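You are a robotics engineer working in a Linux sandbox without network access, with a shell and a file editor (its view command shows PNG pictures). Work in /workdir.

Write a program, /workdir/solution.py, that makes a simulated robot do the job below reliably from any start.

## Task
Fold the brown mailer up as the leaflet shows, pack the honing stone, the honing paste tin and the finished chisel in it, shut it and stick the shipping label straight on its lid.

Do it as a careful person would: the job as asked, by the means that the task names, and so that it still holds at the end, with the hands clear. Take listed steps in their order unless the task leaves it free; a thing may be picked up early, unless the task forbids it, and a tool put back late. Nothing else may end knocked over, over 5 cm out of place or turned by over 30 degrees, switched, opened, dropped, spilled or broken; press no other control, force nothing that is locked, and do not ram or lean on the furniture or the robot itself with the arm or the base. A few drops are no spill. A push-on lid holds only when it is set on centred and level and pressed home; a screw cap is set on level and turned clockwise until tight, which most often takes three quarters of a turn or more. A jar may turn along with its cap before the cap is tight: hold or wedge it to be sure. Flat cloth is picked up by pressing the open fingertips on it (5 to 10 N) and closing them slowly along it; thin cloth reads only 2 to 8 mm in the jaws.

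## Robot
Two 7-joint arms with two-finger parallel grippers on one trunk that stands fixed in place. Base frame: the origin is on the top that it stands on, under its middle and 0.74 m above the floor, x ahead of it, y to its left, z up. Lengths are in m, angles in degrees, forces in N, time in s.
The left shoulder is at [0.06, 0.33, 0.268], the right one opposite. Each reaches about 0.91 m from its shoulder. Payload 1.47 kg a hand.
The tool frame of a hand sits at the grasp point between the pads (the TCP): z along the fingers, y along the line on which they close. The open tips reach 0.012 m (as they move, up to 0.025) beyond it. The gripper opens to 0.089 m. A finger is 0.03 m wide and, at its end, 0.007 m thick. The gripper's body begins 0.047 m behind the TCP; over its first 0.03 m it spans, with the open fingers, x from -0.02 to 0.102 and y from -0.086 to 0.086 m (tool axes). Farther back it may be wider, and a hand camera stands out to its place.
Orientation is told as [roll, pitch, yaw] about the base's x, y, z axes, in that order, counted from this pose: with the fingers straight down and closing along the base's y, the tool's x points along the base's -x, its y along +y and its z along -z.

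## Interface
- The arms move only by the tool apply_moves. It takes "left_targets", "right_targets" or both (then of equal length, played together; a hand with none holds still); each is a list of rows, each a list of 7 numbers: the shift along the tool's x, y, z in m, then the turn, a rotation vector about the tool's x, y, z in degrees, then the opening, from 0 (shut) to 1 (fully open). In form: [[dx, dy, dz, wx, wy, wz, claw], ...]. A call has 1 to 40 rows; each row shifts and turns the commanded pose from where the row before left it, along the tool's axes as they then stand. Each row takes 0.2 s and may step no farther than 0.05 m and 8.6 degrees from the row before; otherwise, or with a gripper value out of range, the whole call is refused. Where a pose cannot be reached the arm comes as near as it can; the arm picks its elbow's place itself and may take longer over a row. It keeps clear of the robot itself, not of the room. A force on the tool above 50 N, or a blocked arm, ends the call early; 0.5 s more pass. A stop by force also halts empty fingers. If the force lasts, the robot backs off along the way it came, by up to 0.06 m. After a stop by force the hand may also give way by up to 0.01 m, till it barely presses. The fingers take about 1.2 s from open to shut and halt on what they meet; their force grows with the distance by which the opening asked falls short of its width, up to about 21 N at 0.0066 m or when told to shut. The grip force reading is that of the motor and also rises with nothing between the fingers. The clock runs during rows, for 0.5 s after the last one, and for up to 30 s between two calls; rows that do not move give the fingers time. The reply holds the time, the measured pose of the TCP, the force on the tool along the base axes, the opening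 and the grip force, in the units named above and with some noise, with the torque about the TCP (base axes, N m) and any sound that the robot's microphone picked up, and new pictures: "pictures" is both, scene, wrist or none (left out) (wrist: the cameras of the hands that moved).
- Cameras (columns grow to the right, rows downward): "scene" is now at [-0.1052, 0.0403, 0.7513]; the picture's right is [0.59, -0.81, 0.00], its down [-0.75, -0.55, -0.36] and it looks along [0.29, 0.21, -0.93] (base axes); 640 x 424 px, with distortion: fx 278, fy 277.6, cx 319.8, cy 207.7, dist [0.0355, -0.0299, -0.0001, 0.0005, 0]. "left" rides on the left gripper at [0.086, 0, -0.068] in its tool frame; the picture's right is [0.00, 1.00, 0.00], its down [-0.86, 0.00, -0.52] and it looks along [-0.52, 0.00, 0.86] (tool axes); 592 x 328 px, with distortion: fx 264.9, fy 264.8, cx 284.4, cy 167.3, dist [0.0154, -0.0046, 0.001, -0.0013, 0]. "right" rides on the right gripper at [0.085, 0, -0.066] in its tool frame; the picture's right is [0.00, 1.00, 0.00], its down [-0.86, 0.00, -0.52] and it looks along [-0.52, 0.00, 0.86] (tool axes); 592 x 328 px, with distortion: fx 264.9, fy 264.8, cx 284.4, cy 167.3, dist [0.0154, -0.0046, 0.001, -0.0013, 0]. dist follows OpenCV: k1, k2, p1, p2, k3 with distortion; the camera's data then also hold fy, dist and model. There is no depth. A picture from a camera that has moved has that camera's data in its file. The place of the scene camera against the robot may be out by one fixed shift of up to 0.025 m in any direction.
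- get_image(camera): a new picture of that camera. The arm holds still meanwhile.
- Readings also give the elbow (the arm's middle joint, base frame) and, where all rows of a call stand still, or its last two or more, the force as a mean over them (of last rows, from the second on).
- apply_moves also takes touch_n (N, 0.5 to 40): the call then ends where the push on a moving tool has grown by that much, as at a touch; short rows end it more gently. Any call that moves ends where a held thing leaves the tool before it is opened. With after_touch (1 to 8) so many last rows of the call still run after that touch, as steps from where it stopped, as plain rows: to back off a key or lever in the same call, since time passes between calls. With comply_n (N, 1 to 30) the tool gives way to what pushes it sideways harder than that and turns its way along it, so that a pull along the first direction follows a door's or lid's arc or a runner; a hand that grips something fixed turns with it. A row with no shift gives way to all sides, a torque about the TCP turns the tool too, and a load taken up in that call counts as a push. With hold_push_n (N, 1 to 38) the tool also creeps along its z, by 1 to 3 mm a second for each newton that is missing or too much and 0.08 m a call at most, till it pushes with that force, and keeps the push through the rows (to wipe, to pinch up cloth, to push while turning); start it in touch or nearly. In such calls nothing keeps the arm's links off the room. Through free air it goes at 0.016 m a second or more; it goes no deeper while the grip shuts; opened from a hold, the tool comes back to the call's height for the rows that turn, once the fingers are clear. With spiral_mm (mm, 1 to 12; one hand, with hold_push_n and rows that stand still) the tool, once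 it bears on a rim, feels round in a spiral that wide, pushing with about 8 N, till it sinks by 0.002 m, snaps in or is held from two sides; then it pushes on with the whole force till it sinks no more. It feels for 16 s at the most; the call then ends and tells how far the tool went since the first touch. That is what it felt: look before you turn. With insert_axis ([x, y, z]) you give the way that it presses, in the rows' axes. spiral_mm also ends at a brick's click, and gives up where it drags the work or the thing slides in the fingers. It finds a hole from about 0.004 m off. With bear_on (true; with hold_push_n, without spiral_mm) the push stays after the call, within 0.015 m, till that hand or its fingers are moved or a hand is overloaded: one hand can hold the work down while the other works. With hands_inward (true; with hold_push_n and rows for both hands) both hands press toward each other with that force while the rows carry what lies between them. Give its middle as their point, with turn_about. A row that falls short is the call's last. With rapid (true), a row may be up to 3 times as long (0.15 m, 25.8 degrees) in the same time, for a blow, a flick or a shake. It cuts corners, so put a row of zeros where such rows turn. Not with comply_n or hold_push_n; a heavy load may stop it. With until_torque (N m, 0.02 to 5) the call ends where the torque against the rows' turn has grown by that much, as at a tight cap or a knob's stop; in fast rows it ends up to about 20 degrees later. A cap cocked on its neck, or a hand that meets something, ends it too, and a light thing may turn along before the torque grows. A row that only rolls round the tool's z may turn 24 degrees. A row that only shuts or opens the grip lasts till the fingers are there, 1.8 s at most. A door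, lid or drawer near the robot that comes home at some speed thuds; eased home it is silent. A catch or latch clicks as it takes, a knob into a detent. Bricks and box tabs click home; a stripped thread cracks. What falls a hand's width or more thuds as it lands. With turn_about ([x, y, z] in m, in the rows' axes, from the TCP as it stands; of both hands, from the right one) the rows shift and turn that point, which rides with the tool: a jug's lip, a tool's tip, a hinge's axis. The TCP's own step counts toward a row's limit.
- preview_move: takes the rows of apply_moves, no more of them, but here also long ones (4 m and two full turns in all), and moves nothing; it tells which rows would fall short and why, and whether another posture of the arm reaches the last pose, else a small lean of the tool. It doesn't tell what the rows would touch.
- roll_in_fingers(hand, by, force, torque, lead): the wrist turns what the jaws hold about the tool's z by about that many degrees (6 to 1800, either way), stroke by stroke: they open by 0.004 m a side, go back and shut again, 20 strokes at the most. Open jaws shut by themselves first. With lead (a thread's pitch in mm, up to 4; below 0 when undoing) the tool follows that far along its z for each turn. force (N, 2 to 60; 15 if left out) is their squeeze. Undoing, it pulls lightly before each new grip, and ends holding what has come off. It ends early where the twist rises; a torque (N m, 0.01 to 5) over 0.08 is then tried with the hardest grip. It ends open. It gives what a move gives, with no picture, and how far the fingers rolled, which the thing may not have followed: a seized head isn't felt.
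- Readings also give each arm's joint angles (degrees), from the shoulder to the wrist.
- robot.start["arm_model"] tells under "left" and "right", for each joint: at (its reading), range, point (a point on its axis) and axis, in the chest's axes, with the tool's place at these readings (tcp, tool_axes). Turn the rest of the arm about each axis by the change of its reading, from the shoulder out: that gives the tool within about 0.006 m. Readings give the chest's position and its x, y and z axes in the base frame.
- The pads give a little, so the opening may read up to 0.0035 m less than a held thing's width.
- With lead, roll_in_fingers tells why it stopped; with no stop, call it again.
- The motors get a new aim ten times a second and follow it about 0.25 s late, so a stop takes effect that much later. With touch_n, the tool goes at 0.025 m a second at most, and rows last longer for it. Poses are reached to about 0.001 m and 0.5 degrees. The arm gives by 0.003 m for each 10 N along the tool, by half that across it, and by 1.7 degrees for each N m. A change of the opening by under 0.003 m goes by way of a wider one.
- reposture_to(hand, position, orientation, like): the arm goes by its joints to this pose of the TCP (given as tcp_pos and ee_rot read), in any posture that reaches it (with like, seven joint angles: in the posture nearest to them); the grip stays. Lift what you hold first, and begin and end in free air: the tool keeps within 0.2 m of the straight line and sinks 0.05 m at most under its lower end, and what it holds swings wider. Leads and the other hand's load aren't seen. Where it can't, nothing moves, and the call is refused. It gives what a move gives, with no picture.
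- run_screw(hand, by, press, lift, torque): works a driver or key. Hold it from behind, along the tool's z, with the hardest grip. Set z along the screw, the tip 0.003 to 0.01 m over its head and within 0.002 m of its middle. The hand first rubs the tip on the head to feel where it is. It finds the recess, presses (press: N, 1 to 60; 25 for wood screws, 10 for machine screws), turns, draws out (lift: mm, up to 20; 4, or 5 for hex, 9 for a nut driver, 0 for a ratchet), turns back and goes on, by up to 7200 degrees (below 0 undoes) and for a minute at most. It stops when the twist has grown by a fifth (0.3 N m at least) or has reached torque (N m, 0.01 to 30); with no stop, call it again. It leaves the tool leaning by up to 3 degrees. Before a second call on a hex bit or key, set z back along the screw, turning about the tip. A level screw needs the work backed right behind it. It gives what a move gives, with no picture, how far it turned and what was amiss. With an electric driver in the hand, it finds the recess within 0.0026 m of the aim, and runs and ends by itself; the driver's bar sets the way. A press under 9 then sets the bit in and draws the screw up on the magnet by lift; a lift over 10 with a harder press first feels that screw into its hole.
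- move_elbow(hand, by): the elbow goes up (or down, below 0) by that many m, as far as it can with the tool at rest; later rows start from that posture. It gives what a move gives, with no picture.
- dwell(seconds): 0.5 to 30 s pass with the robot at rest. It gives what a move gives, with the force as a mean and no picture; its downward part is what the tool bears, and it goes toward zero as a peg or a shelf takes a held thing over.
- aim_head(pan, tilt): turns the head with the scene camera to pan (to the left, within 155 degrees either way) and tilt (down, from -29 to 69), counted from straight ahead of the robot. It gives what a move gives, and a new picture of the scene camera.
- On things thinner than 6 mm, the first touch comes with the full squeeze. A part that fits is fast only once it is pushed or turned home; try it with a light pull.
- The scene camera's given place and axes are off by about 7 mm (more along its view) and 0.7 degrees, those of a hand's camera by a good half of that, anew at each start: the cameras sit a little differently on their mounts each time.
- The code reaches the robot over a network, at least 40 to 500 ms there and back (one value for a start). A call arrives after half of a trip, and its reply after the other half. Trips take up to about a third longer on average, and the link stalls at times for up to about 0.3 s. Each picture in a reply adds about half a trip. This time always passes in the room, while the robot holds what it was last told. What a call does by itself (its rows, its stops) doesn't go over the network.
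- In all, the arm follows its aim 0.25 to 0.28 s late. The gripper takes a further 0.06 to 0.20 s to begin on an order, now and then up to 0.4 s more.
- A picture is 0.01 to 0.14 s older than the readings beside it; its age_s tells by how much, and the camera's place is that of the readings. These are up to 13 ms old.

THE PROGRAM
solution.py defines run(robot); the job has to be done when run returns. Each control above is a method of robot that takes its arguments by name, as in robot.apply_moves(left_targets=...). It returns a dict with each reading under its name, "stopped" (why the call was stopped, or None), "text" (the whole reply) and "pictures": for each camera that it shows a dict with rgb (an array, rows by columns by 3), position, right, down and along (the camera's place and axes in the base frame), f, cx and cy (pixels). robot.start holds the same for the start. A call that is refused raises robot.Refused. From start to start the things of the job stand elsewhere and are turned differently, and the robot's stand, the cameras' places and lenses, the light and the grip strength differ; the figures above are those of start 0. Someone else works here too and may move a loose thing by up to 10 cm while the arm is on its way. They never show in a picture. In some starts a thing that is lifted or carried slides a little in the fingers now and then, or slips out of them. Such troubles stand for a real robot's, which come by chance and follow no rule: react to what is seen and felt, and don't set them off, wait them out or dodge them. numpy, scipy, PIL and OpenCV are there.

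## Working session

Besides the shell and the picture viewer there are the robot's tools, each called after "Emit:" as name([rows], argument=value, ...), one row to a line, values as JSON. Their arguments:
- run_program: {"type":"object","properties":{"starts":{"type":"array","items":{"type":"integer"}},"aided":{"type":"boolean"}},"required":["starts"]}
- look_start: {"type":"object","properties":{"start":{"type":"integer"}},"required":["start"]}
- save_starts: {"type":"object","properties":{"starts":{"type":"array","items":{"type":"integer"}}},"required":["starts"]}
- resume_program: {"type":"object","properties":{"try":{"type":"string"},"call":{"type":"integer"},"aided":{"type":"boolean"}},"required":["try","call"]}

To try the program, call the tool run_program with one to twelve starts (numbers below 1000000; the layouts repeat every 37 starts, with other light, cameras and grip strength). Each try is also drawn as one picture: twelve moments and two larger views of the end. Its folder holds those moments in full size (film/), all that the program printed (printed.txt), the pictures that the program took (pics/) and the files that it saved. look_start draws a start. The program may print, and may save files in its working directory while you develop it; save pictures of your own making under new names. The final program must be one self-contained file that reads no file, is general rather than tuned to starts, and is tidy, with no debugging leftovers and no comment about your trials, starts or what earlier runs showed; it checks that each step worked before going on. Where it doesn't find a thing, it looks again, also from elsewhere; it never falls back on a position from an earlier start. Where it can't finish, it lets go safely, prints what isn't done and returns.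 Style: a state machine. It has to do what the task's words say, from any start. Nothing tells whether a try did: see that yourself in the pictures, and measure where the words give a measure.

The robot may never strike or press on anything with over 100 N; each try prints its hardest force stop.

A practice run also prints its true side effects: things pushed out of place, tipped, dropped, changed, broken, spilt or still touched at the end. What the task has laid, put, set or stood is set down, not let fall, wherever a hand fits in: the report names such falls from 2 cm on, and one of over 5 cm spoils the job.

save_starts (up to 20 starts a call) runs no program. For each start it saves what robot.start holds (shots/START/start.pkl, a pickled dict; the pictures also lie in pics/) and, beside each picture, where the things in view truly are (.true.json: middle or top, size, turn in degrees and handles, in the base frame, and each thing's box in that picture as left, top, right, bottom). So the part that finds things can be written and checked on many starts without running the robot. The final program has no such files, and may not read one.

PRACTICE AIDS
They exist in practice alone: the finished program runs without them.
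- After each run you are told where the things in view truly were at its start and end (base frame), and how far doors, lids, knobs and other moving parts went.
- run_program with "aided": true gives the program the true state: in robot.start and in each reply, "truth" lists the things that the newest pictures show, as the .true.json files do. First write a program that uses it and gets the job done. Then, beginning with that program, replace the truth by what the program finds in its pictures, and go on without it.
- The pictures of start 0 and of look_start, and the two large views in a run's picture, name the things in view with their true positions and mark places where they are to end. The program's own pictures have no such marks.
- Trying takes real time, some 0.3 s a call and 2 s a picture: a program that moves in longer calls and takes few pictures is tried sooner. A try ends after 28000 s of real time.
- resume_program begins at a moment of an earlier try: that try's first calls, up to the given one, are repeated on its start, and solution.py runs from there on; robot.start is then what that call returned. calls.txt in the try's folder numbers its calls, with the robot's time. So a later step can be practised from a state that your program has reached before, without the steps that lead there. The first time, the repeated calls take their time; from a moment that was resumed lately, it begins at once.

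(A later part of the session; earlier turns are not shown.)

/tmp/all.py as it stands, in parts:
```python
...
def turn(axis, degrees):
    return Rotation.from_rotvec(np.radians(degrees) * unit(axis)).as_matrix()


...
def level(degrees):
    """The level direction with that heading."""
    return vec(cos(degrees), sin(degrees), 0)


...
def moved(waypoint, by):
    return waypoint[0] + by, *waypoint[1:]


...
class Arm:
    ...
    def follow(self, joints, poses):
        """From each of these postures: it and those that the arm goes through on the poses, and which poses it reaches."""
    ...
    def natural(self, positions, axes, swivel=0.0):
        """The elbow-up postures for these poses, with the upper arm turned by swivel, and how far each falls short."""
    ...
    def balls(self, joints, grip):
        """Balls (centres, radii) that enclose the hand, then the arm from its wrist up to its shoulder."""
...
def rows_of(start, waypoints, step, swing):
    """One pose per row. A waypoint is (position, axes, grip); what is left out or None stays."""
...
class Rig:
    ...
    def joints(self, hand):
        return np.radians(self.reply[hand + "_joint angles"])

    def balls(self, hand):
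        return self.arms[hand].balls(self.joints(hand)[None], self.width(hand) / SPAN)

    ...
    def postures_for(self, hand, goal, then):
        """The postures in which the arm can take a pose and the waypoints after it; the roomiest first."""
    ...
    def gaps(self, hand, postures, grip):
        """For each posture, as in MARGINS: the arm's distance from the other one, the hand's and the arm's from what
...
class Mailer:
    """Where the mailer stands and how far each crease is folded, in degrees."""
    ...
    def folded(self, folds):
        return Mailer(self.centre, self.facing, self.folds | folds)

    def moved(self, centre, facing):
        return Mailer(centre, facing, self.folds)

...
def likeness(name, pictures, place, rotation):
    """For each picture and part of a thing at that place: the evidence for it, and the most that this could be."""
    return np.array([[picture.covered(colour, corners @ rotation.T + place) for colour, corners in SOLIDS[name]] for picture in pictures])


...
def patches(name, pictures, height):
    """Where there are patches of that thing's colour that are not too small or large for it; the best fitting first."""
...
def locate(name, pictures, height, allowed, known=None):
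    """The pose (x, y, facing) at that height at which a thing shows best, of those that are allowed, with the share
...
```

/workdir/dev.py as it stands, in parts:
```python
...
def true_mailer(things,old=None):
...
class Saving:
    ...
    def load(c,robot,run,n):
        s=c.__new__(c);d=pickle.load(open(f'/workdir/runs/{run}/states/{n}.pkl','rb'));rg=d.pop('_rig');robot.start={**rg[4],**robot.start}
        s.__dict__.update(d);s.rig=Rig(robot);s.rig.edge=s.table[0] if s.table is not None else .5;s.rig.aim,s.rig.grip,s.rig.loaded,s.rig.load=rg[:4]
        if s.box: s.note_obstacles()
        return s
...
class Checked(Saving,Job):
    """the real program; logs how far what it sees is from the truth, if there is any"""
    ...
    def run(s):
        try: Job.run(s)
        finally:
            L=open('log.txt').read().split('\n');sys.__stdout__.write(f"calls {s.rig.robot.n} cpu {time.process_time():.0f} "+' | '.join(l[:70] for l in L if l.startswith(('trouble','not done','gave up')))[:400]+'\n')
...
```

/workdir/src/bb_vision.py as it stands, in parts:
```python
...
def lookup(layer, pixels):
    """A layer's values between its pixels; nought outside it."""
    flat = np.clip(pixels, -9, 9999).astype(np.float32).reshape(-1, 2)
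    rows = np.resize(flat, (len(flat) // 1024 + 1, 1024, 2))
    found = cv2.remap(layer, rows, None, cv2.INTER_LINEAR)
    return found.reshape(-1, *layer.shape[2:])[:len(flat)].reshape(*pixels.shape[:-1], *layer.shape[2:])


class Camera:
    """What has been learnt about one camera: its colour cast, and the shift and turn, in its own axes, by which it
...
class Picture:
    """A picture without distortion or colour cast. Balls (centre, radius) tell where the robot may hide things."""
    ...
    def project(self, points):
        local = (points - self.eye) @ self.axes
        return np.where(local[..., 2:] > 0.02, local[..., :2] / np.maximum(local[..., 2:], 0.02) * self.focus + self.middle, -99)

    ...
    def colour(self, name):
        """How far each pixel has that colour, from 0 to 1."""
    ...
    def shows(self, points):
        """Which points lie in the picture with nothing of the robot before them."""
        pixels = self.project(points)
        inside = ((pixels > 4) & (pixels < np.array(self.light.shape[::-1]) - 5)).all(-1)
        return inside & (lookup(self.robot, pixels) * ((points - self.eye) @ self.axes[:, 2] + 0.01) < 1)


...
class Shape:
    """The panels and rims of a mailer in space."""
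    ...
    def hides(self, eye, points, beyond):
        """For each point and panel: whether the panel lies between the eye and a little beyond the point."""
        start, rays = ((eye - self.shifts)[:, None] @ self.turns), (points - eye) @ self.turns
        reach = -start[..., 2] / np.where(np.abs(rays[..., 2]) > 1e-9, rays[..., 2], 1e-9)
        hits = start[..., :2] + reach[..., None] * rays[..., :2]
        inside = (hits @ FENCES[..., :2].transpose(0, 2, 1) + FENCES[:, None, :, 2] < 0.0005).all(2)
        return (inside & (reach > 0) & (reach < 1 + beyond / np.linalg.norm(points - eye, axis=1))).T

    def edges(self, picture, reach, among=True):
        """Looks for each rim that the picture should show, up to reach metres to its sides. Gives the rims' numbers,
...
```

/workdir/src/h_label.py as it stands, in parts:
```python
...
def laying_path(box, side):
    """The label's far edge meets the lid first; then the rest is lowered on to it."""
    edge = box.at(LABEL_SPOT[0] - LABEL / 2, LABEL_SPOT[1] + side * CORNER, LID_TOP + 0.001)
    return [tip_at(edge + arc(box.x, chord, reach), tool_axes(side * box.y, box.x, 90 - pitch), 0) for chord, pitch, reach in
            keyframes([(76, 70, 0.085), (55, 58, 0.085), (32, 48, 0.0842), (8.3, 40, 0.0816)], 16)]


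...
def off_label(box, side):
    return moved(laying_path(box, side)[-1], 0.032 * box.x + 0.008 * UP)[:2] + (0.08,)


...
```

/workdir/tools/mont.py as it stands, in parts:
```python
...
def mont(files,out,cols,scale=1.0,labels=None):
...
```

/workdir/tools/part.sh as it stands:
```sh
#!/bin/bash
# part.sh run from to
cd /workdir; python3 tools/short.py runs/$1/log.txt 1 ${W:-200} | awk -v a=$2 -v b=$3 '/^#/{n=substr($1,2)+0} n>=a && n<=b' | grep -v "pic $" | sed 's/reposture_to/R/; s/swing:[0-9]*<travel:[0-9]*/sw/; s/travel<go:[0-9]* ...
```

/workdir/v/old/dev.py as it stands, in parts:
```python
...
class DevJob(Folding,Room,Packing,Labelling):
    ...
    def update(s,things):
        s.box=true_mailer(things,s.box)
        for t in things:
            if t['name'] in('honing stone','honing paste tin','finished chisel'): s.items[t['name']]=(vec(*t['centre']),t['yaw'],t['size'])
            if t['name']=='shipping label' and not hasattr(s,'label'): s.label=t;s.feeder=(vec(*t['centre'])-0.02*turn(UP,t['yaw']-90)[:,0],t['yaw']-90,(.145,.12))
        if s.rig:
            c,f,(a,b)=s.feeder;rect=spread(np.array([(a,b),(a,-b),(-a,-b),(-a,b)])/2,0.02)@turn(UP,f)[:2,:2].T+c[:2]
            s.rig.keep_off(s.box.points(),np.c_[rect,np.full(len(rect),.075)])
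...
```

View /workdir/runs/069_start5/film.png

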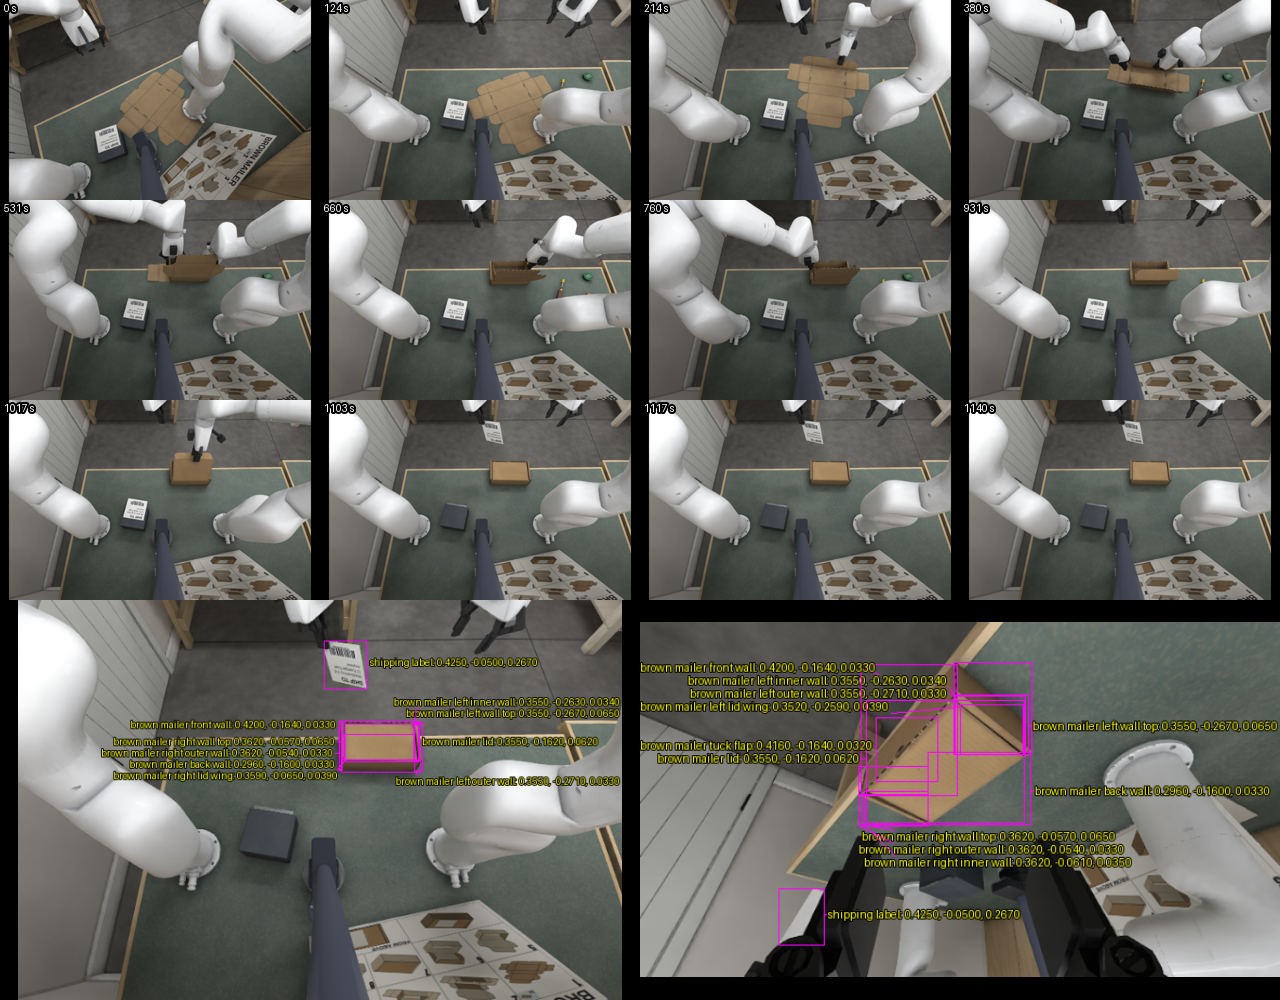

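```bash
cd /workdir; cat > /tmp/pr.py <<'E'
import pickle,glob,numpy as np
np.set_printoptions(precision=1,suppress=True,linewidth=200)
for r in sorted(glob.glob('runs/069_*')):
    R=pickle.load(open(r+'/rec.pkl','rb'));print(r)
    for i,(n,k,rep) in enumerate(R):
        if k.get('bear_on'):
            h='left' if 'left_targets' in k else 'right'
            p=R[i-1][2]
            print(' ',i,h[0],k['hold_push_n'],len(k[h+'_targets']),np.array(p.get(h+'_wrist_force',0)),'->',np.array(rep[h+'_wrist_force']),(np.array(rep[h+'_tcp_pos'])-p.get(h+'_tcp_pos',0))*1e3,(rep['stopped'] or '')[:20],np.round(rep[h+'_joint angles']).astype(int) if len(k[h+'_targets'])==4 else '')
E
python3 /tmp/pr.py | head -60
```

```text
runs/069_start0
  28 r 26 4 [-0.8 -0.1  1. ] -> [-3.5 -8.3 23.9] [ 1.2  2.6 -0.4]  [ 67  26   0 119   0  35 -42]
  29 r 26 3 [-3.5 -8.3 23.9] -> [-4.9 -3.3 26.2] [ 0.  -0.1  0. ]  
  86 r 18 4 [-0.3 -0.5  1.5] -> [-5.3 -0.9 18.2] [ 0.2 -0.2 -0.9]  [ 27  18   3 138  78  37 -50]
  87 r 18 3 [-5.3 -0.9 18.2] -> [-1.3 -1.9 18.3] [-0.1  0.   0. ]  
  88 r 18 3 [-1.3 -1.9 18.3] -> [-1.2  0.3 19.7] [0. 0. 0.]  
  252 r 22 4 [ 1.2 -0.2  0. ] -> [-6.9 -6.1 22.5] [ 0.2  1.2 -0.8]  [ 44  12   4 130   9  29  51]
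  253 r 22 3 [-6.9 -6.1 22.5] -> [ 0.9  0.4 19.6] [-0.2 -0.9  0.2]  
  308 l 22 4 [-0.1  0.   0.4] -> [-9.   0.3 23.6] [ 1.4 -0.2 -0.6]  [  7 -15  -1 158  17  36  -8]
  309 l 22 3 [-9.   0.3 23.6] -> [ 0.4  0.  22.2] [-0.2  0.4  0.1]  
  340 r 22 4 [-0.4 -1.1  0.9] -> [-7.6 -8.1 24.8] [ 0.2  0.7 -0.6]  [ 47  12   2 129  12  31  38]
  341 r 22 3 [-7.6 -8.1 24.8] -> [-0.9  0.8 20.2] [-0.1 -1.5 -0.1]  
  491 r 12 4 [1.5 1.1 1.2] -> [-1.  -1.8 11.2] [ 0.5  0.6 -0.9]  [ 61  22   0 117  -1  26 151]
  492 r 12 3 [-1.  -1.8 11.2] -> [-0.3 -1.6 11.5] [0. 0. 0.]  
runs/069_start12
  46 l 26 4 [0.1 0.4 0.9] -> [-6.5  8.4 27.3] [ 0.2 -0.2 -0.5]  [ 49  -5   2 164   0  22 -39]
  47 l 26 3 [-6.5  8.4 27.3] -> [-10.1  -2.3  24.8] [0.1 0.2 0. ]  
  48 l 26 3 [-10.1  -2.3  24.8] -> [-3.9  2.2 26.6] [-0.2 -0.1  0. ]  
  108 r 18 4 [ 0.9 -1.3  0.9] -> [-5.2 -2.7 18.9] [ 0.2 -0.2 -1. ]  [ 26  -3   1 166 117  29 -66]
  109 r 18 3 [-5.2 -2.7 18.9] -> [ 0.2 -2.3 15.6] [-0.1  0.   0. ]  
  110 r 18 3 [ 0.2 -2.3 15.6] -> [-1.4  1.5 18.7] [ 0.  -0.1  0. ]  
runs/069_start19
  45 l 26 4 [-0.3 -0.6  0.7] -> [-3.9  9.5 25.8] [ 1.3 -2.2 -0.6]  [ 68  38   2 101   3  34 -25]
  46 l 26 3 [-3.9  9.5 25.8] -> [-3.5  2.9 23.5] [-0.1  0.4  0.1]  
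  47 l 26 3 [-3.5  2.9 23.5] -> [-4.3  1.3 25.2] [0.1 0.  0. ]  
  108 l 18 4 [0.3 1.3 2.3] -> [-5.8  3.7 20.1] [ 0.1 -0.1 -1.1]  [ 28  10   9 149  98  30 -56]
  109 l 18 3 [-5.8  3.7 20.1] -> [ 1.4  1.1 17.4] [-0.1  0.1  0. ]  
  278 r 22 4 [-0.2 -0.6  0. ] -> [-7.9 -0.4 22.8] [ 1.1  0.3 -0.5]  [  7 -19  -1 162  16  37  -8]
  279 r 22 3 [-7.9 -0.4 22.8] -> [-2.1 -0.5 23. ] [-0.9  0.3 -0.1]  
  280 r 22 3 [-2.1 -0.5 23. ] -> [-0.6  1.2 21.8] [ 0.  -0.5  0. ]  
  335 l 22 4 [-1.3  0.6  2. ] -> [-3.7  6.2 20.1] [ 1.4 -2.5 -0.4]  [ 62  14   1 127   2  28  82]
  336 l 22 3 [-3.7  6.2 20.1] -> [-0.6  0.2 20.6] [-0.3  0.6  0.1]  
  388 l 22 4 [-1.2  0.   0. ] -> [-7.5  6.7 23.8] [ 1.3 -2.2 -0.4]  [ 52   8   2 136  12  29  43]
  389 l 22 3 [-7.5  6.7 23.8] -> [ 1.1 -0.3 20.8] [-0.1  1.5  0. ]  
runs/069_start26
  62 r 26 4 [ 0.5 -0.2  0.9] -> [ -4.3 -10.2  27.5] [ 0.6  3.  -0.5]  [ 72  20   2 128  -1  31 -23]
  63 r 26 3 [ -4.3 -10.2  27.5] -> [-4.6 -1.8 24.2] [ 0.  -0.3  0.1]  
  125 r 18 4 [-0.4 -0.8  1.5] -> [-3.7 -3.3 18.8] [ 0.3  0.6 -1.1]  [ 29   4   6 158 100  32 -61]
  126 r 18 3 [-3.7 -3.3 18.8] -> [-1.4  1.1 18.3] [-0.1 -0.1  0. ]  
  195 r 18 4 [ 0.2 -1.   1.2] -> [-4.2 -3.3 18.2] [ 0.2  0.1 -0.9]  [ 28   4   7 157  99  32 -60]
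  196 r 18 3 [-4.2 -3.3 18.2] -> [-1.9 -0.5 17. ] [-0.1 -0.1  0. ]  
runs/069_start5
  30 l 26 4 [-0.2  0.1  1.2] -> [-0.3  0.9  2.4] [ 0.5 -0.5  0.3] stopped in row 4 (le [ 74  23  -1 126  -1  23   4]
  39 l 26 4 [ 0.8 -0.3  0.5] -> [-0.3  0.5  1.6] [ 0.3 -2.3  0. ] stopped in row 4 (le [ 74  24  -1 125  -1  24   4]
  48 l 26 4 [ 0.9 -0.4  0.6] -> [-1.   1.8  2.2] [ 0.4 -1.9 -0.1] stopped in row 4 (le [ 71  24   2 125  -3  24   6]
  57 l 26 4 [0.2 0.6 1. ] -> [-2.4  9.1 27.5] [ 0.5 -2.4 -0.7]  [ 71  24   2 124  -3  24   6]
  58 l 26 3 [-2.4  9.1 27.5] -> [-4.7  0.2 26.1] [-0.1  0.4  0.2]  
  59 l 26 3 [-4.7  0.2 26.1] -> [-4.9 -0.9 26.1] [0.1 0.  0. ]  
  116 l 18 4 [0.6 0.7 0.9] -> [-4.7  4.2 20.1] [ 0.  -0.2 -0.9]  [ 27  18   4 138  78  36 -50]
  117 l 18 3 [-4.7  4.2 20.1] -> [-1.5  0.3 16.5] [0.  0.1 0. ]  
  278 r 22 4 [ 0.3 -0.5  0.4] -> [-5.5 -0.9 20.7] [ 1.5  0.  -0.5]  [  5 -16   1 159  18  36  -8]
  279 r 22 3 [-5.5 -0.9 20.7] -> [-1.5 -0.2 20.3] [-0.1  0.   0.1]  
  328 l 22 4 [-0.5  0.6  0.3] -> [-6.5  5.9 22.3] [ 0.3 -1.1 -0.7]  [ 46  12   3 130  12  31  38]
  329 l 22 3 [-6.5  5.9 22.3] -> [-0.4  0.3 20.1] [-0.1  0.3  0. ]  
runs/069_start8
  30 r 26 4 [ 0.1 -0.2 -0.3] -> [ -2.7 -10.7  26.5] [ 0.2  1.4 -0.4]  [ 70  27   3 116  -2  36 -44]
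  31 r 26 3 [ -2.7 -10.7  26.5] -> [-5.2 -4.  25. ] [ 0.  -0.1  0.1]  
  92 r 18 4 [-0.1  0.   0.5] -> [-6.2 -5.1 18.9] [-0.4  0.2 -1.3]  [ 32  12   1 146  88  34 -54]
  93 r 18 3 [-6.2 -5.1 18.9] -> [ 1.6  1.8 17.2] [-0.1 -0.1  0. ]  
  94 r 18 3 [ 1.6  1.8 17.2] -> [-0.4 -1.1 18.6] [0. 0. 0.]  
```

```bash
cd /workdir; W=170 tools/part.sh 069_start5 420 460 | cut -c1-170; echo; W=170 tools/part.sh 069_start5 519 530 | cut -c1-170
```

```text
SPOT 58 honing stone True packed [ 0.313 -0.204 0. ] 0 (err,array([ -1., 1.,-12.]),-89,0)
STEP (pack,finished chisel) after call 420
#421 888s withdraw:135<let_go:22 r[391 -201.7 135.4] 
#422 890s sw R r[461.9 -319.8 307.3] 
#423 895s sw R r[232.4 -436.1 78.3] 
#424 897s tr r[232.5 -436.1 78.2] w48.4 
SPOT 59 finished chisel True [ 0.162 -0.406 0. ] 155 (err,array([-84., 40.,-10.]),-1,0)
#426 901s withdraw:135<let_go:22 r[245.6 -441.5 105.4] 
#427 902s sw R r[192 -419.4 77.6] 
SPOT 60 finished chisel True [ 0.252 -0.447 0. ] 336 (err,array([ 6., -1.,-10.]),0,0)
#429 907s withdraw:135<let_go:22 r[204.1 -425.8 105.5] 
#430 908s sw R r[237.1 -439.8 78.4] 
SPOT 61 finished chisel True [ 0.161 -0.406 0. ] 515 (err,array([-85., 40.,-10.]),-1,0)
#432 912s withdraw:135<let_go:22 r[249.3 -446.1 104.2] 
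#433 914s sw R r[190.5 -419.3 77.6] 
SPOT 62 finished chisel True [ 0.252 -0.448 0. ] 696 (err,array([ 6., -2.,-10.]),0,0)
#435 918s withdraw:135<let_go:22 r[203.7 -425.1 104.5] 
#436 920s sw R r[236.7 -440.9 78] 
SPOT 63 finished chisel True [ 0.161 -0.405 0. ] 875 (err,array([-85., 41.,-10.]),-1,0)
#438 924s withdraw:135<let_go:22 r[248.9 -446.2 105] 
#439 926s sw R r[191.5 -419.3 78] 
SPOT 64 finished chisel True [ 0.253 -0.447 0. ] 336 (err,array([ 7., -1.,-10.]),0,0)
WHERE [pack:183,shift_aside:171,take:132] 
trouble: the finished chisel could not be up
#441 928s withdraw:135<let_go:22 r[203.5 -425.1 104.6] 
#442 931s sw R r[462 -318.8 307.5] 
LOOK 65 1.3s ( 0.4,0.8,-0.0) {}
STEP (pack,finished chisel) after call 445
#446 938s sw R r[233.8 -439.1 76.8] 
SPOT 66 finished chisel True [ 0.246 -0.444 0. ] 337 (err,array([ -0., 2.,-10.]),1,0)
#448 940s take:119<shift_aside:171 r[226.5 -435.6 55.1] 
#449 942s take:120<shift_aside:171 r[226.6 -435.7 32.5] 
#450 944s set_grip<take:122 r[226.5 -435.6 32.3] w24.2 
#451 946s take:128<shift_aside:171 r[225.5 -436.2 67.4] 
#452 949s sw R r[335.3 -474.1 67.3] 
SLIP 67 finished chisel [-5.7 0. 0.7] 5.1 True (true,array([ 1.5,-0.2,-0.2]),0,90.0)
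#454 951s set_down:148<shift_aside:173 r[335.1 -467.7 67.6] 
#455 954s lower:140<set_down:150 r[335.4 -468 32.2] row 8 (right hand): touch
#456 955s set_grip<set_down:153 r[335.4 -468.1 32.1] w37.2 
#457 956s set_down:157<shift_aside:173 r[334.5 -467.5 72] 
SPOT 68 finished chisel True [ 0.335 -0.447 0. ] 90 (err,array([ -0., -1.,-10.]),0,0)
STEP (pack,finished chisel) after call 458
#459 959s withdraw:135<let_go:22 r[335.5 -462.2 90.7] 
#460 962s sw R r[461.9 -319.9 307.7] 

#519 1085s set_grip<take_label:61 l[198 159.7 79.4] w0.6 
#520 1088s take_label:62<act:109 l[193.9 154.4 99.3] F3.2,-0.5,2.7 
#521 1090s take_label:64<act:109 l[193.5 160.9 118.5] 
#522 1092s take_label:69<act:109 l[192.6 161.2 214.1] F-1.4,0.2,-0.5 
STEP (lay_label,) after call 522
LOOK 78 0.5s (-0.2,2.0,0.0) lid:87/94 tuck:74/86 {}
#526 1098s sw R r[371.7 -560.1 305.9] 
WHERE [lay_label:78,go:49,travel:151] 
trouble: no free way was found for the left hand
#527 1100s sw R l[463.8 -0 307.5] 
#528 1103s sw R r[463.7 -319.6 307.6] 
```

```bash
cd /workdir; grep -n "STEP" runs/069_start19/log.txt | tail -8; grep -E "SPOT.*chisel" runs/069_start19/log.txt | tail -22 | cut -c1-150
```

```text
423:STEP ('fold_tuck',) after call 360
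475:STEP ('pack', 'honing stone') after call 405
499:STEP ('pack', 'honing paste tin') after call 424
525:STEP ('push_stone_back',) after call 445
534:STEP ('pack', 'finished chisel') after call 452
617:STEP ('pack', 'finished chisel') after call 513
697:STEP ('pack', 'finished chisel') after call 571
777:STEP ('pack', 'finished chisel') after call 629
SPOT 135 finished chisel True   [ 0.261 -0.539  0.   ] 180 ('err', array([ -2.,  -1., -10.]), 0, 0)
SPOT 136 finished chisel False   [ 0.261 -0.539  0.   ] 180 ('err', array([ -2.,  -1., -10.]), 0, 0)
SPOT 137 finished chisel False   [ 0.261 -0.539  0.   ] 180 ('err', array([ -2.,  -1., -10.]), 0, 0)
SPOT 139 finished chisel True   [ 0.261 -0.539  0.   ] 180 ('err', array([ -2.,  -1., -10.]), 0, 0)
SPOT 141 finished chisel False   [ 0.261 -0.539  0.   ] 180 ('err', array([ -2.,  -1., -10.]), 0, 0)
SPOT 142 finished chisel False   [ 0.261 -0.539  0.   ] 180 ('err', array([ -2.,  -1., -10.]), 0, 0)
SPOT 144 finished chisel True   [ 0.261 -0.539  0.   ] 180 ('err', array([ -2.,  -1., -10.]), 0, 0)
SPOT 145 finished chisel False   [ 0.261 -0.539  0.   ] 180 ('err', array([ -2.,  -1., -10.]), 0, 0)
SPOT 146 finished chisel False   [ 0.261 -0.539  0.   ] 180 ('err', array([ -2.,  -1., -10.]), 0, 0)
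SPOT 148 finished chisel True   [ 0.261 -0.539  0.   ] 180 ('err', array([ -2.,  -1., -10.]), 0, 0)
SPOT 149 finished chisel False   [ 0.261 -0.539  0.   ] 180 ('err', array([ -2.,  -1., -10.]), 0, 0)
SPOT 150 finished chisel False   [ 0.261 -0.539  0.   ] 180 ('err', array([ -2.,  -1., -10.]), 0, 0)
SPOT 152 finished chisel True   [ 0.261 -0.539  0.   ] 180 ('err', array([ -2.,  -1., -10.]), 0, 0)
SPOT 153 finished chisel False   [ 0.261 -0.539  0.   ] 180 ('err', array([ -2.,  -1., -10.]), 0, 0)
SPOT 154 finished chisel False   [ 0.261 -0.539  0.   ] 180 ('err', array([ -2.,  -1., -10.]), 0, 0)
SPOT 156 finished chisel True   [ 0.261 -0.54   0.   ] 180 ('err', array([ -2.,  -2., -10.]), 0, 0)
SPOT 157 finished chisel False   [ 0.261 -0.54   0.   ] 180 ('err', array([ -2.,  -2., -10.]), 0, 0)
SPOT 158 finished chisel False   [ 0.261 -0.54   0.   ] 180 ('err', array([ -2.,  -2., -10.]), 0, 0)
SPOT 160 finished chisel True   [ 0.261 -0.539  0.   ] 180 ('err', array([ -2.,  -1., -10.]), 0, 0)
SPOT 161 finished chisel False   [ 0.261 -0.539  0.   ] 180 ('err', array([ -2.,  -1., -10.]), 0, 0)
SPOT 162 finished chisel False   [ 0.261 -0.539  0.   ] 180 ('err', array([ -2.,  -1., -10.]), 0, 0)
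SPOT 164 finished chisel True   [ 0.261 -0.54   0.   ] 180 ('err', array([ -2.,  -2., -10.]), 0, 0)
```

```bash
cd /workdir; cat pdata.py; cat /tmp/ov.py; cat tools/mont.py; ls runs/069_start5/pics | sed -n 140,146p
```

```text
"""loads the pictures of a run with their truth, grouped by look"""
import sys;sys.path.insert(0,'/workdir')
from dev import *
import json
def loadpic(path):
    d=json.load(open(path[:-4]+'.json'))
    for k in ('position','right','down','along','dist'): d[k]=np.array(d[k],float)
    d['rgb']=cv2.imread(path)[:,:,::-1].copy();d['path']=path
    return d
def shots(run):
    S=pickle.load(open(f'/workdir/runs/{run}/shots.pkl','rb'));files=sorted(f for f in glob.glob(f'/workdir/runs/{run}/pics/*.png') if not os.path.basename(f).startswith('000'))
    files=files[-len(S):];out=[]
    for (n,cam,read,things,note),f in zip(S,files):
        assert cam in f,(cam,f)
        out.append(dict(n=n,cam=cam,read=read,things=things,note=note,file=f))
    return out
def groups(run):
    G=[]
    for s in shots(run):
        if G and s['note'][0]!='survey' and len(G[-1])<3 and G[-1][-1]['note'][0]!='survey' and s['n']==G[-1][-1]['n']+1 and s['cam'] not in [t['cam'] for t in G[-1]]: G[-1].append(s)
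        else: G.append([s])
    return G
START=pickle.load(open('/workdir/shots/33/start.pkl','rb'));ARMS={h:Arm(h,START) for h in HANDS}
def new_cams(): return {'scene':Camera((.015,.015,.017),.7),**{h:Camera((.003,.003,.005),.4) for h in HANDS}}
def picture(s,cams):
    B=[FEET_BALLS]
    for h in HANDS:
        c,r=ARMS[h].balls(np.radians(s['read'][h+'_joint angles'])[None],s['read'][h+'_gripper_width']/SPAN)
        B.append(np.c_[c[0],r][HAND_BALLS*(h==s['cam']):])
    sh=loadpic(s['file']);p=Picture(cams[s['cam']],sh,np.vstack(B));p.rgb=cv2.undistort(sh['rgb'],np.array([[sh['f'],0,sh['cx']],[0,sh['fy'],sh['cy']],[0,0,1]]),sh['dist']);return p
def overlay(p,box,k=2,reach=.002):
    im=cv2.resize(p.rgb[:,:,::-1],None,fx=k,fy=k,interpolation=cv2.INTER_CUBIC);sh=Shape(box);seen,ac,off,q,_=sh.edges(p,reach)
    rims=sh.rims[seen]+CARD/2*sh.normals[seen]*np.sign((ac*sh.normals[seen]).sum(1))[:,None]
    for uv,qq in zip(p.project(rims),q): cv2.circle(im,tuple(np.round(((uv+.5)*k-.5)*4).astype(int).tolist()),5,(0,255,0) if qq>.5 else (0,255,255) if qq>.25 else (0,0,255),-1,cv2.LINE_AA,2)
    return im
def card_layer(p): return ((ramp(p.warmth,.08,.18)-ramp(p.warmth,-.02,-.08)-.3*(np.abs(p.warmth-.02)<.05)*(p.robot==0))*(1-p.black)).astype(np.float32)
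def calibrate(run,verbose=True):
    G=groups(run);cams=new_cams();S=[g[0] for g in G if g[0]['note'][0]=='survey'];S+=G[len(S)];P=[picture(s,cams) for s in S];true=true_mailer(S[-3]['things'])
    t=time.process_time();pts,W=template(Mailer((0,0),0),UP)
    pose,sc=best_pose(pts,W,[(p,card_layer(p)) for p,s in zip(P,S) if s['cam']=='scene'][:1],(.3,0,0),(.2,.5,180),.04)
    p2,s2=best_pose(pts,W,[(p,card_layer(p)) for p,s in zip(P,S) if s['cam']!='scene'],pose,(.04,.04,6),.02)
    head=[p for p,s in zip(P,S) if s['cam']=='scene'];cams['scene'].offset[:3]=vec(*(p2-pose)[:2],0)@head[0].axes
    for p in head: p.aim()
    box=fit_mailer(Mailer(p2[:2],p2[2]),P,{n:.01 for n in NAMES},(.012,.012,.008,.005,.003,.002,.002,.002),list(cams.values()))
    if verbose:
        print(run,f'{time.process_time()-t:.1f}s',pose,sc,p2,s2,'err',((box.centre-true.centre)*1e3).round(1),round(box.facing-true.facing,2))
        for k,c in cams.items(): print('  ',k,(c.offset[:3]*1e3).round(1),np.degrees(c.offset[3:]).round(2),c.cast)
    return cams,box,P,S
def cams_of(run):
    run={'068_start33':'067_start33'}.get(run,run);f=f'/tmp/cams_{run}.pkl'
    if not os.path.exists(f): pickle.dump({k:c.__dict__ for k,c in calibrate(run)[0].items()},open(f,'wb'))
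    cams=new_cams()
    for k,d in pickle.load(open(f,'rb')).items(): cams[k].__dict__.update(d)
    return cams
def sn(n): return n if isinstance(n,str) else ('+' if n[1]>0 else '-')+''.join(w[0] for w in n[0].split())
def diff(box,true,lim=3):
    d=true.local(box.centre)*1e3
    return f'({d[0]:4.1f},{d[1]:4.1f},{box.facing-true.facing:4.1f}) '+' '.join(f'{sn(n)}:{box.folds[n]:.0f}/{true.folds[n]:.0f}' for n in NAMES[1:] if abs(box.folds[n]-true.folds[n])>lim)
def looks(run):
    for i,g in enumerate(groups(run)):
        if g[0]['note'][0]=='look':
            _,c,f,folds,exp,busy=g[0]['note'];old=Mailer(c,f,folds);true=old.folded(exp or {})
            for s in g: true=true_mailer(s['things'],true)
            yield i,g,old,exp or {},true
import sys;sys.path.insert(0,'/workdir')
from pdata import *
rows=[]
for a in sys.argv[1:]:
    run,i=a.split(':');cams=cams_of(run)
    for k,g,old,exp,true in looks(run):
        if k==int(i):
            P=[picture(s,cams) for s in g];rows.append(np.hstack([cv2.resize(overlay(p,true,1),(592,340)) for p in P]))
            print(a,[(t['centre'],t['tilt']) for s in g[:1] for t in s['things'] if t['name']=='brown mailer'],old.centre,true.centre,round(Shape(true).merit(P)),Shape(true).support(P).sum(1))
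cv2.imwrite('v/a.png',np.vstack(rows))
import sys,cv2,numpy as np
def mont(files,out,cols,scale=1.0,labels=None):
    ims=[]
    for i,f in enumerate(files):
        im=cv2.imread(f) if isinstance(f,str) else f
        if scale!=1: im=cv2.resize(im,None,fx=scale,fy=scale,interpolation=cv2.INTER_AREA if scale<1 else cv2.INTER_CUBIC)
        im=im.copy()
        lab=labels[i] if labels else ('/'.join(f.split('/')[-3:]) if isinstance(f,str) else str(i))
        cv2.putText(im,lab,(3,14),0,0.45,(0,0,0),3);cv2.putText(im,lab,(3,14),0,0.45,(0,255,255),1)
        ims.append(im)
    h=max(i.shape[0] for i in ims);w=max(i.shape[1] for i in ims)
    rows=(len(ims)+cols-1)//cols
    M=np.zeros((rows*h,cols*w,3),np.uint8)
    for k,i in enumerate(ims):
        M[k//cols*h:k//cols*h+i.shape[0],k%cols*w:k%cols*w+i.shape[1]]=i
    cv2.imwrite(out,M)
if __name__=='__main__':
    mont(sys.argv[4:],sys.argv[1],int(sys.argv[2]),float(sys.argv[3]))
214_scene.png
215_left.json
215_left.png
216_right.json
216_right.png
218_scene.json
218_scene.png
```

```bash
cd /workdir; cat > pdata.py <<'E'
"""loads the pictures of a run with their truth, grouped by snap"""
import sys;sys.path.insert(0,'/workdir')
from dev import *
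import json
def loadpic(path):
    d=json.load(open(path[:-4]+'.json'))
    for k in ('position','right','down','along','dist'): d[k]=np.array(d[k],float)
    d['rgb']=cv2.imread(path)[:,:,::-1].copy();d['path']=path
    return d
def groups(run):
    S=pickle.load(open(f'/workdir/runs/{run}/shots.pkl','rb'));files=sorted(glob.glob(f'/workdir/runs/{run}/pics/*.png'),key=lambda f:(int(os.path.basename(f).split('_')[0]),f))
    files=files[-len(S):];G={}
    for (n,cam,read,things,note,g),f in zip(S,files):
        assert cam in f,(cam,f)
        G.setdefault(g,[]).append(dict(n=n,cam=cam,read=read,things=things,note=note,file=f))
    return G
START=pickle.load(open('/workdir/shots/33/start.pkl','rb'));ARMS={h:Arm(h,START) for h in HANDS}
def new_cams(): return {'scene':Camera((.015,.015,.017),.7),**{h:Camera((.003,.003,.005),.4) for h in HANDS}}
def picture(s,cams):
    B=[FEET_BALLS]
    for h in HANDS:
        c,r=ARMS[h].balls(np.radians(s['read'][h+'_joint angles'])[None],s['read'][h+'_gripper_width']/SPAN)
        B.append(np.c_[c[0],r][HAND_BALLS*(h==s['cam']):])
    sh=loadpic(s['file']);p=Picture(cams[s['cam']],sh,np.vstack(B));p.rgb=cv2.undistort(sh['rgb'],np.array([[sh['f'],0,sh['cx']],[0,sh['fy'],sh['cy']],[0,0,1]]),sh['dist']);return p
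def overlay(p,box,k=2,reach=.002):
    im=cv2.resize(p.rgb[:,:,::-1],None,fx=k,fy=k,interpolation=cv2.INTER_CUBIC);sh=Shape(box);seen,ac,off,q,_=sh.edges(p,reach)
    rims=sh.rims[seen]+CARD/2*sh.normals[seen]*np.sign((ac*sh.normals[seen]).sum(1))[:,None]
    for uv,qq in zip(p.project(rims),q): cv2.circle(im,tuple(np.round(((uv+.5)*k-.5)*4).astype(int).tolist()),5,(0,255,0) if qq>.5 else (0,255,255) if qq>.25 else (0,0,255),-1,cv2.LINE_AA,2)
    return im
def cams_of(run):
    cams=new_cams();f=f'/workdir/runs/{run}/cams.pkl'
    if not os.path.exists(f): f=sorted(glob.glob(f'/workdir/runs/*_{run.split("_")[1]}/cams.pkl'))[-1]
    for k,d in pickle.load(open(f,'rb')).items(): cams[k].__dict__.update(d)
    return cams
def looks(run):
    for i,g in groups(run).items():
        if g[0]['note'][0]=='look':
            _,c,f,folds,exp,busy,settled=g[0]['note'];old=Mailer(c,f,folds);true=old.folded(exp or {})
            for s in g: true=true_mailer(s['things'],true)
            yield i,g,old,exp or {},settled,true
E
cat > tools/pic.py <<'E'
"""pic.py RUN:group[:cam] ... -> v/a.png"""
import sys;sys.path.insert(0,'/workdir');sys.path.insert(0,'/workdir/tools')
import pickle,glob,os
from mont import mont
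F=[];L=[]
for a in sys.argv[1:]:
    run,g,*c=a.split(':');S=pickle.load(open(f'/workdir/runs/{run}/shots.pkl','rb'));files=sorted(glob.glob(f'/workdir/runs/{run}/pics/*.png'),key=lambda f:(int(os.path.basename(f).split('_')[0]),f))[-len(S):]
    for s,f in zip(S,files):
        if s[5]==int(g) and (not c or s[1][0] in c[0]): F.append(f);L.append(f'{run} g{g} {s[1]} #{s[0]}')
mont(F,'/workdir/v/a.png',int(os.environ.get('C',3)),float(os.environ.get('S',.7)),L)
E
C=2 S=1 python3 tools/pic.py 069_start5:59 069_start5:60 069_start19:136 069_start19:137:r
```

```text
(no output)
```

View /workdir/v/a.png

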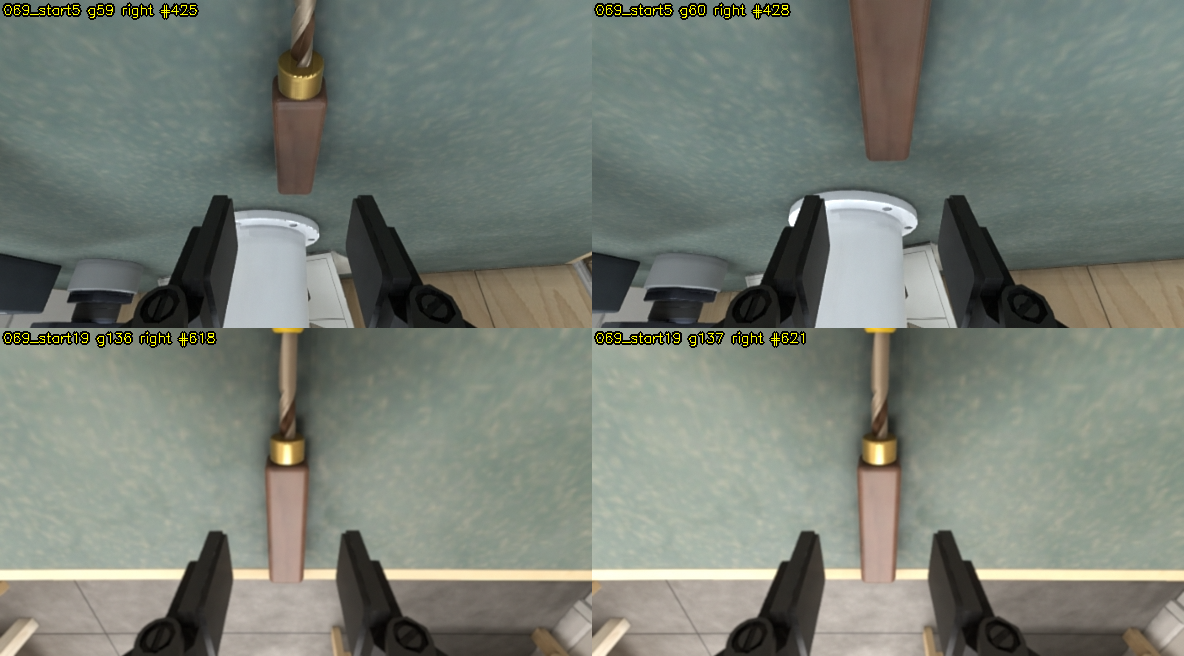

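```bash
cd /workdir; cat > /tmp/c.py <<'E'
import sys;sys.path.insert(0,'/workdir')
from pdata import *
rows=[]
for run,g in (('069_start5',59),('069_start5',60),('069_start19',136)):
    s=groups(run)[g][0];cams=cams_of(run);p=picture(s,cams);t=[t for t in s['things'] if t['name']==CHISEL][0]
    pose=vec(*t['centre'][:2],t['yaw']);f=likeness(CHISEL,[p],vec(*pose[:2],.0015),turn(UP,pose[2]));print(f.round(0),cams[s['cam']].cast)
    print(locate(CHISEL,[p],.0015,lambda x:True,tuple(pose)),pose,[x.round(3) for x in patches(CHISEL,[p],.0015)])
    for x in (-.07,-.04,-.01,.012):
        uv=p.project(vec(*pose[:2],0)+x*level(pose[2])+.02*UP);print(uv.round(),lookup(p.hue,uv[None]),lookup(p.light,uv[None]))
    im=p.rgb[:,:,::-1].copy()
    for c,co in SOLIDS[CHISEL]:
        cv2.polylines(im,[cv2.convexHull(p.project(co@turn(UP,pose[2]).T+vec(*pose[:2],.0015)).astype(np.int32))],True,(0,0,255),1)
    rows.append(np.hstack([im[:,150:450],(np.dstack([p.colour('brown'),p.colour('yellow'),p.colour('orange')])*255).astype(np.uint8)[:,150:450]]))
cv2.imwrite('v/a.png',np.hstack(rows))
E
python3 /tmp/c.py
```

```text
[[[2989. 5769.]
  [   0.    1.]
  [-115.  746.]]] [-0.0025 -0.0116]
(array([  0.1623,  -0.4058, 154.9055]), np.float64(0.528479549373125)) [  0.246  -0.446 -24.   ] [array([ 0.219, -0.433,  0.011])]
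[296. 188.] [[0.1896 0.1343]] [79.006]
[298. 163.] [[0.1947 0.1068]] [79.6136]
[301. 128.] [[0.2032 0.1446]] [92.961]
[304.  91.] [[0.1572 0.5281]] [149.4411]
[[[ 8235. 13470.]
  [    0.     1.]
  [    0.     1.]]] [-0.0011 -0.011 ]
(array([  0.2525,  -0.4473, 336.4593]), np.float64(0.42254268555118696)) [  0.246  -0.446 -24.   ] [array([ 0.22 , -0.433,  0.011])]
[297. 150.] [[0.2037 0.1333]] [81.3228]
[299. 107.] [[0.2286 0.1374]] [91.0932]
[301.  38.] [[0.1936 0.1273]] [95.4104]
[305. -49.] [[0. 0.]] [0.]
[[[ 717. 5353.]
  [   0.    1.]
  [  -2.  404.]]] [0.0666 0.0368]
(array([  0.2678,  -0.538 , 179.6373]), np.float64(0.121868472811008)) [  0.263  -0.538 180.   ] [array([ 0.296, -0.538,  0.012])]
[287. 242.] [[0.0651 0.0291]] [164.9558]
[287. 206.] [[0.0771 0.0251]] [165.2752]
[287. 162.] [[0.0794 0.0464]] [159.5147]
[287. 123.] [[-0.0652  0.2221]] [239.0891]
```

View /workdir/v/a.png

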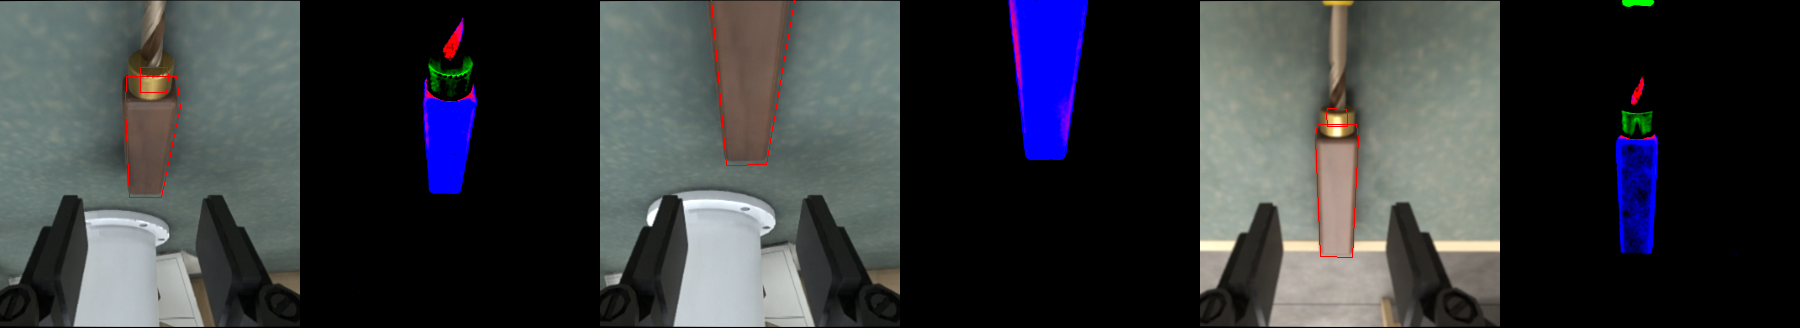

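```bash
cd /workdir; cat > /tmp/h.py <<'E'
import sys;sys.path.insert(0,'/workdir')
from pdata import *
D={k:[] for k in ('handle','ferrule','cap','card','stone','all')}
for run in sorted(os.path.basename(r) for r in glob.glob('runs/069_*')):
    cams=cams_of(run);box=None
    for g,S in groups(run).items():
        for s in S:
            box=true_mailer(s['things'],box)
            T={t['name']:t for t in s['things']}
            if s['cam']=='scene' and g%6 or s['cam']!='scene' and len(S)>1 and g%3: continue
            p=picture(s,cams)
            def take(k,pts):
                ok=p.shows(pts)
                if box is not None and k!='card': ok&=~Shape(box).hides(p.eye,pts,-.004).any(1)
                uv=p.project(pts[ok]);ok=lookup(p.black,uv)<.1 if len(uv) else []
                if len(uv): D[k].append(np.c_[lookup(p.hue,uv),lookup(p.light,uv)][ok])
            for nm in (CHISEL,STONE):
              if nm in T and T[nm]['tilt']<3 and np.linalg.norm(p.eye-T[nm]['centre'])<.45:
                t=T[nm];c=vec(*t['centre']);a=level(t['yaw'])
                if nm==STONE: take('stone',c+np.outer(np.linspace(-.035,.035,8),a)+.006*UP);continue
                take('handle',c+np.outer(np.linspace(-.07,-.01,8),a)+.007*UP);take('ferrule',c+np.outer(np.linspace(.009,.016,4),a)+.006*UP);take('cap',c+np.outer(np.linspace(.069,.08,4),a)+.003*UP)
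            if box is not None: take('card',np.array([box.on('base',x,y,.0015) for x in (-.04,0,.04) for y in (-.07,.07)]+[box.on('lid',x,y) for x in (-.15,-.21) for y in (-.05,.05)]))
            k=np.random.randint(0,p.light.size,25);D['all'].append(np.c_[p.hue.reshape(-1,2)[k],p.light.ravel()[k]][p.light.ravel()[k]>50])
im=np.full((700,700,3),255,np.uint8)
def px(r,g): return int(200+r*700),int(600-g*700)
for v in np.arange(-.2,.9,.1): cv2.line(im,px(v,-.2),px(v,1),(220,220,220) if abs(v)>.01 else (0,0,0));cv2.line(im,px(-.3,v),px(1,v),(220,220,220) if abs(v)>.01 else (0,0,0))
for k,c in (('all',(150,150,150)),('card',(0,160,0)),('stone',(0,128,255)),('handle',(0,0,255)),('ferrule',(255,0,0)),('cap',(255,0,255))):
    d=np.vstack(D[k]);print(k,len(d))
    for r,g,l in d: cv2.circle(im,px(r,g),1,c,-1)
cv2.imwrite('v/a.png',im)
E
python3 /tmp/h.py
```

```text
all 9102
card 2529
stone 343
handle 899
ferrule 420
cap 200
```

View /workdir/v/a.png

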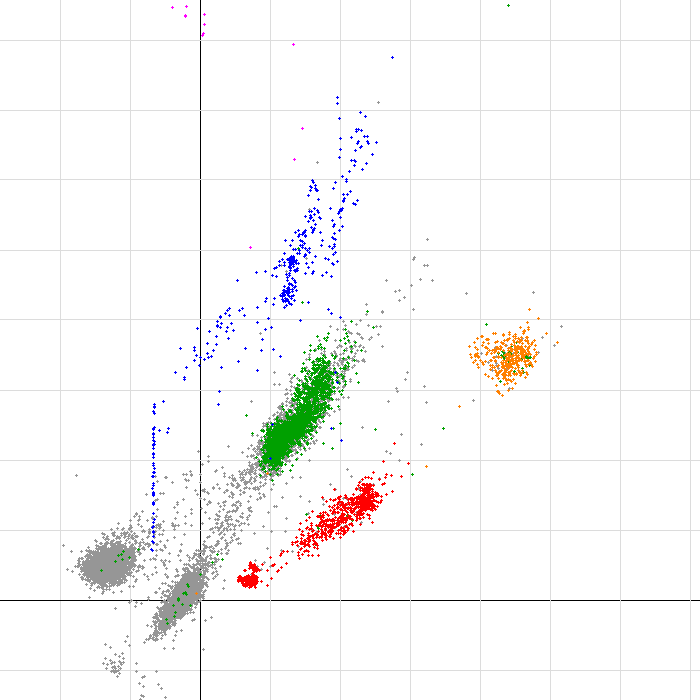

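```bash
cd /workdir; cat > tools/st.py <<'E'
"""state(run,n): a Job as it stood, without a robot"""
import sys;sys.path.insert(0,'/workdir')
from dev import *
class NoRobot:
    class Refused(Exception): pass
    n=0
def state(run,n):
    r=NoRobot();r.start={};return Checked.load(r,run,n)
E
cat > /tmp/l.py <<'E'
import sys;sys.path.insert(0,'/workdir/tools')
from st import *
s=state('069_start5',522);rig=s.rig;hand='left';side=1;box=s.box
way=laying_path(box,side)+[off_label(box,side)];goal=moved(way[0],.03*UP);print(box.centre,box.facing,goal[0],np.degrees(rig.joints(hand)))
arm=rig.arms[hand];sw=vec(0,25,-25,50,-50)
j,off=arm.natural(np.tile(goal[0],(5,1)),np.tile(goal[1],(5,1,1)),sw);P,re=arm.follow(j,[goal]+rows_of(goal,way,.06,15))
for k in range(5): print(off[k].round(4),re[k].all(),rig.gaps(hand,P[k,1:],0).min(0),np.degrees(P[k,1]).round(),np.degrees(P[k,-1]).round())
print(np.degrees(arm.limits).round().T, rig.load[hand])
print(rig.postures_for(hand,goal,way))
E
python3 /tmp/l.py
```

```text
[ 0.3583 -0.1608  0.    ] -1.8803431136101967 [ 0.3363 -0.0931  0.2008] [ 32.7 -13.9   0.1 137.7  15.9  98.7 108.8]
0.0 False [ 0.1303 -0.0124  0.1971  0.0742] [ 50.  18.   0.  97.  15.  78. 133.] [ 34.  81.  10.  16.  21. 123. 133.]
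0.0 False [ 0.1303 -0.0124  0.1875  0.0759] [ 29.  20.  25.  97.   7.  77. 139.] [ 32.  81.  26.  17.   8. 122. 136.]
0.0 False [ 0.1303 -0.0124  0.0808  0.0686] [ 71.  20. -25.  97.  23.  81. 128.] [ 36.  81.  -5.  15.  36. 125. 131.]
0.0 False [ 0.1303 -0.0124  0.1803  0.0761] [  9.  26.  50.  98.  -3.  77. 147.] [ 31.  82.  39.  17.  -4. 122. 138.]
0.0 False [ 0.1303 -0.0124  0.0395  0.0592] [ 91.  26. -50.  96.  32.  85. 121.] [ 37.  82. -20.  13.  50. 127. 130.]
[[-175. -116. -175.   -3. -175.  -95. -175.]
 [ 175.  118.  175.  181.  175.  178.  175.]] [[-0.08  0.    0.06]
 [-0.08  0.    0.1 ]
 [-0.04  0.    0.06]
 [-0.04  0.    0.1 ]
 [ 0.    0.    0.06]
 [ 0.    0.    0.1 ]]
[]
```

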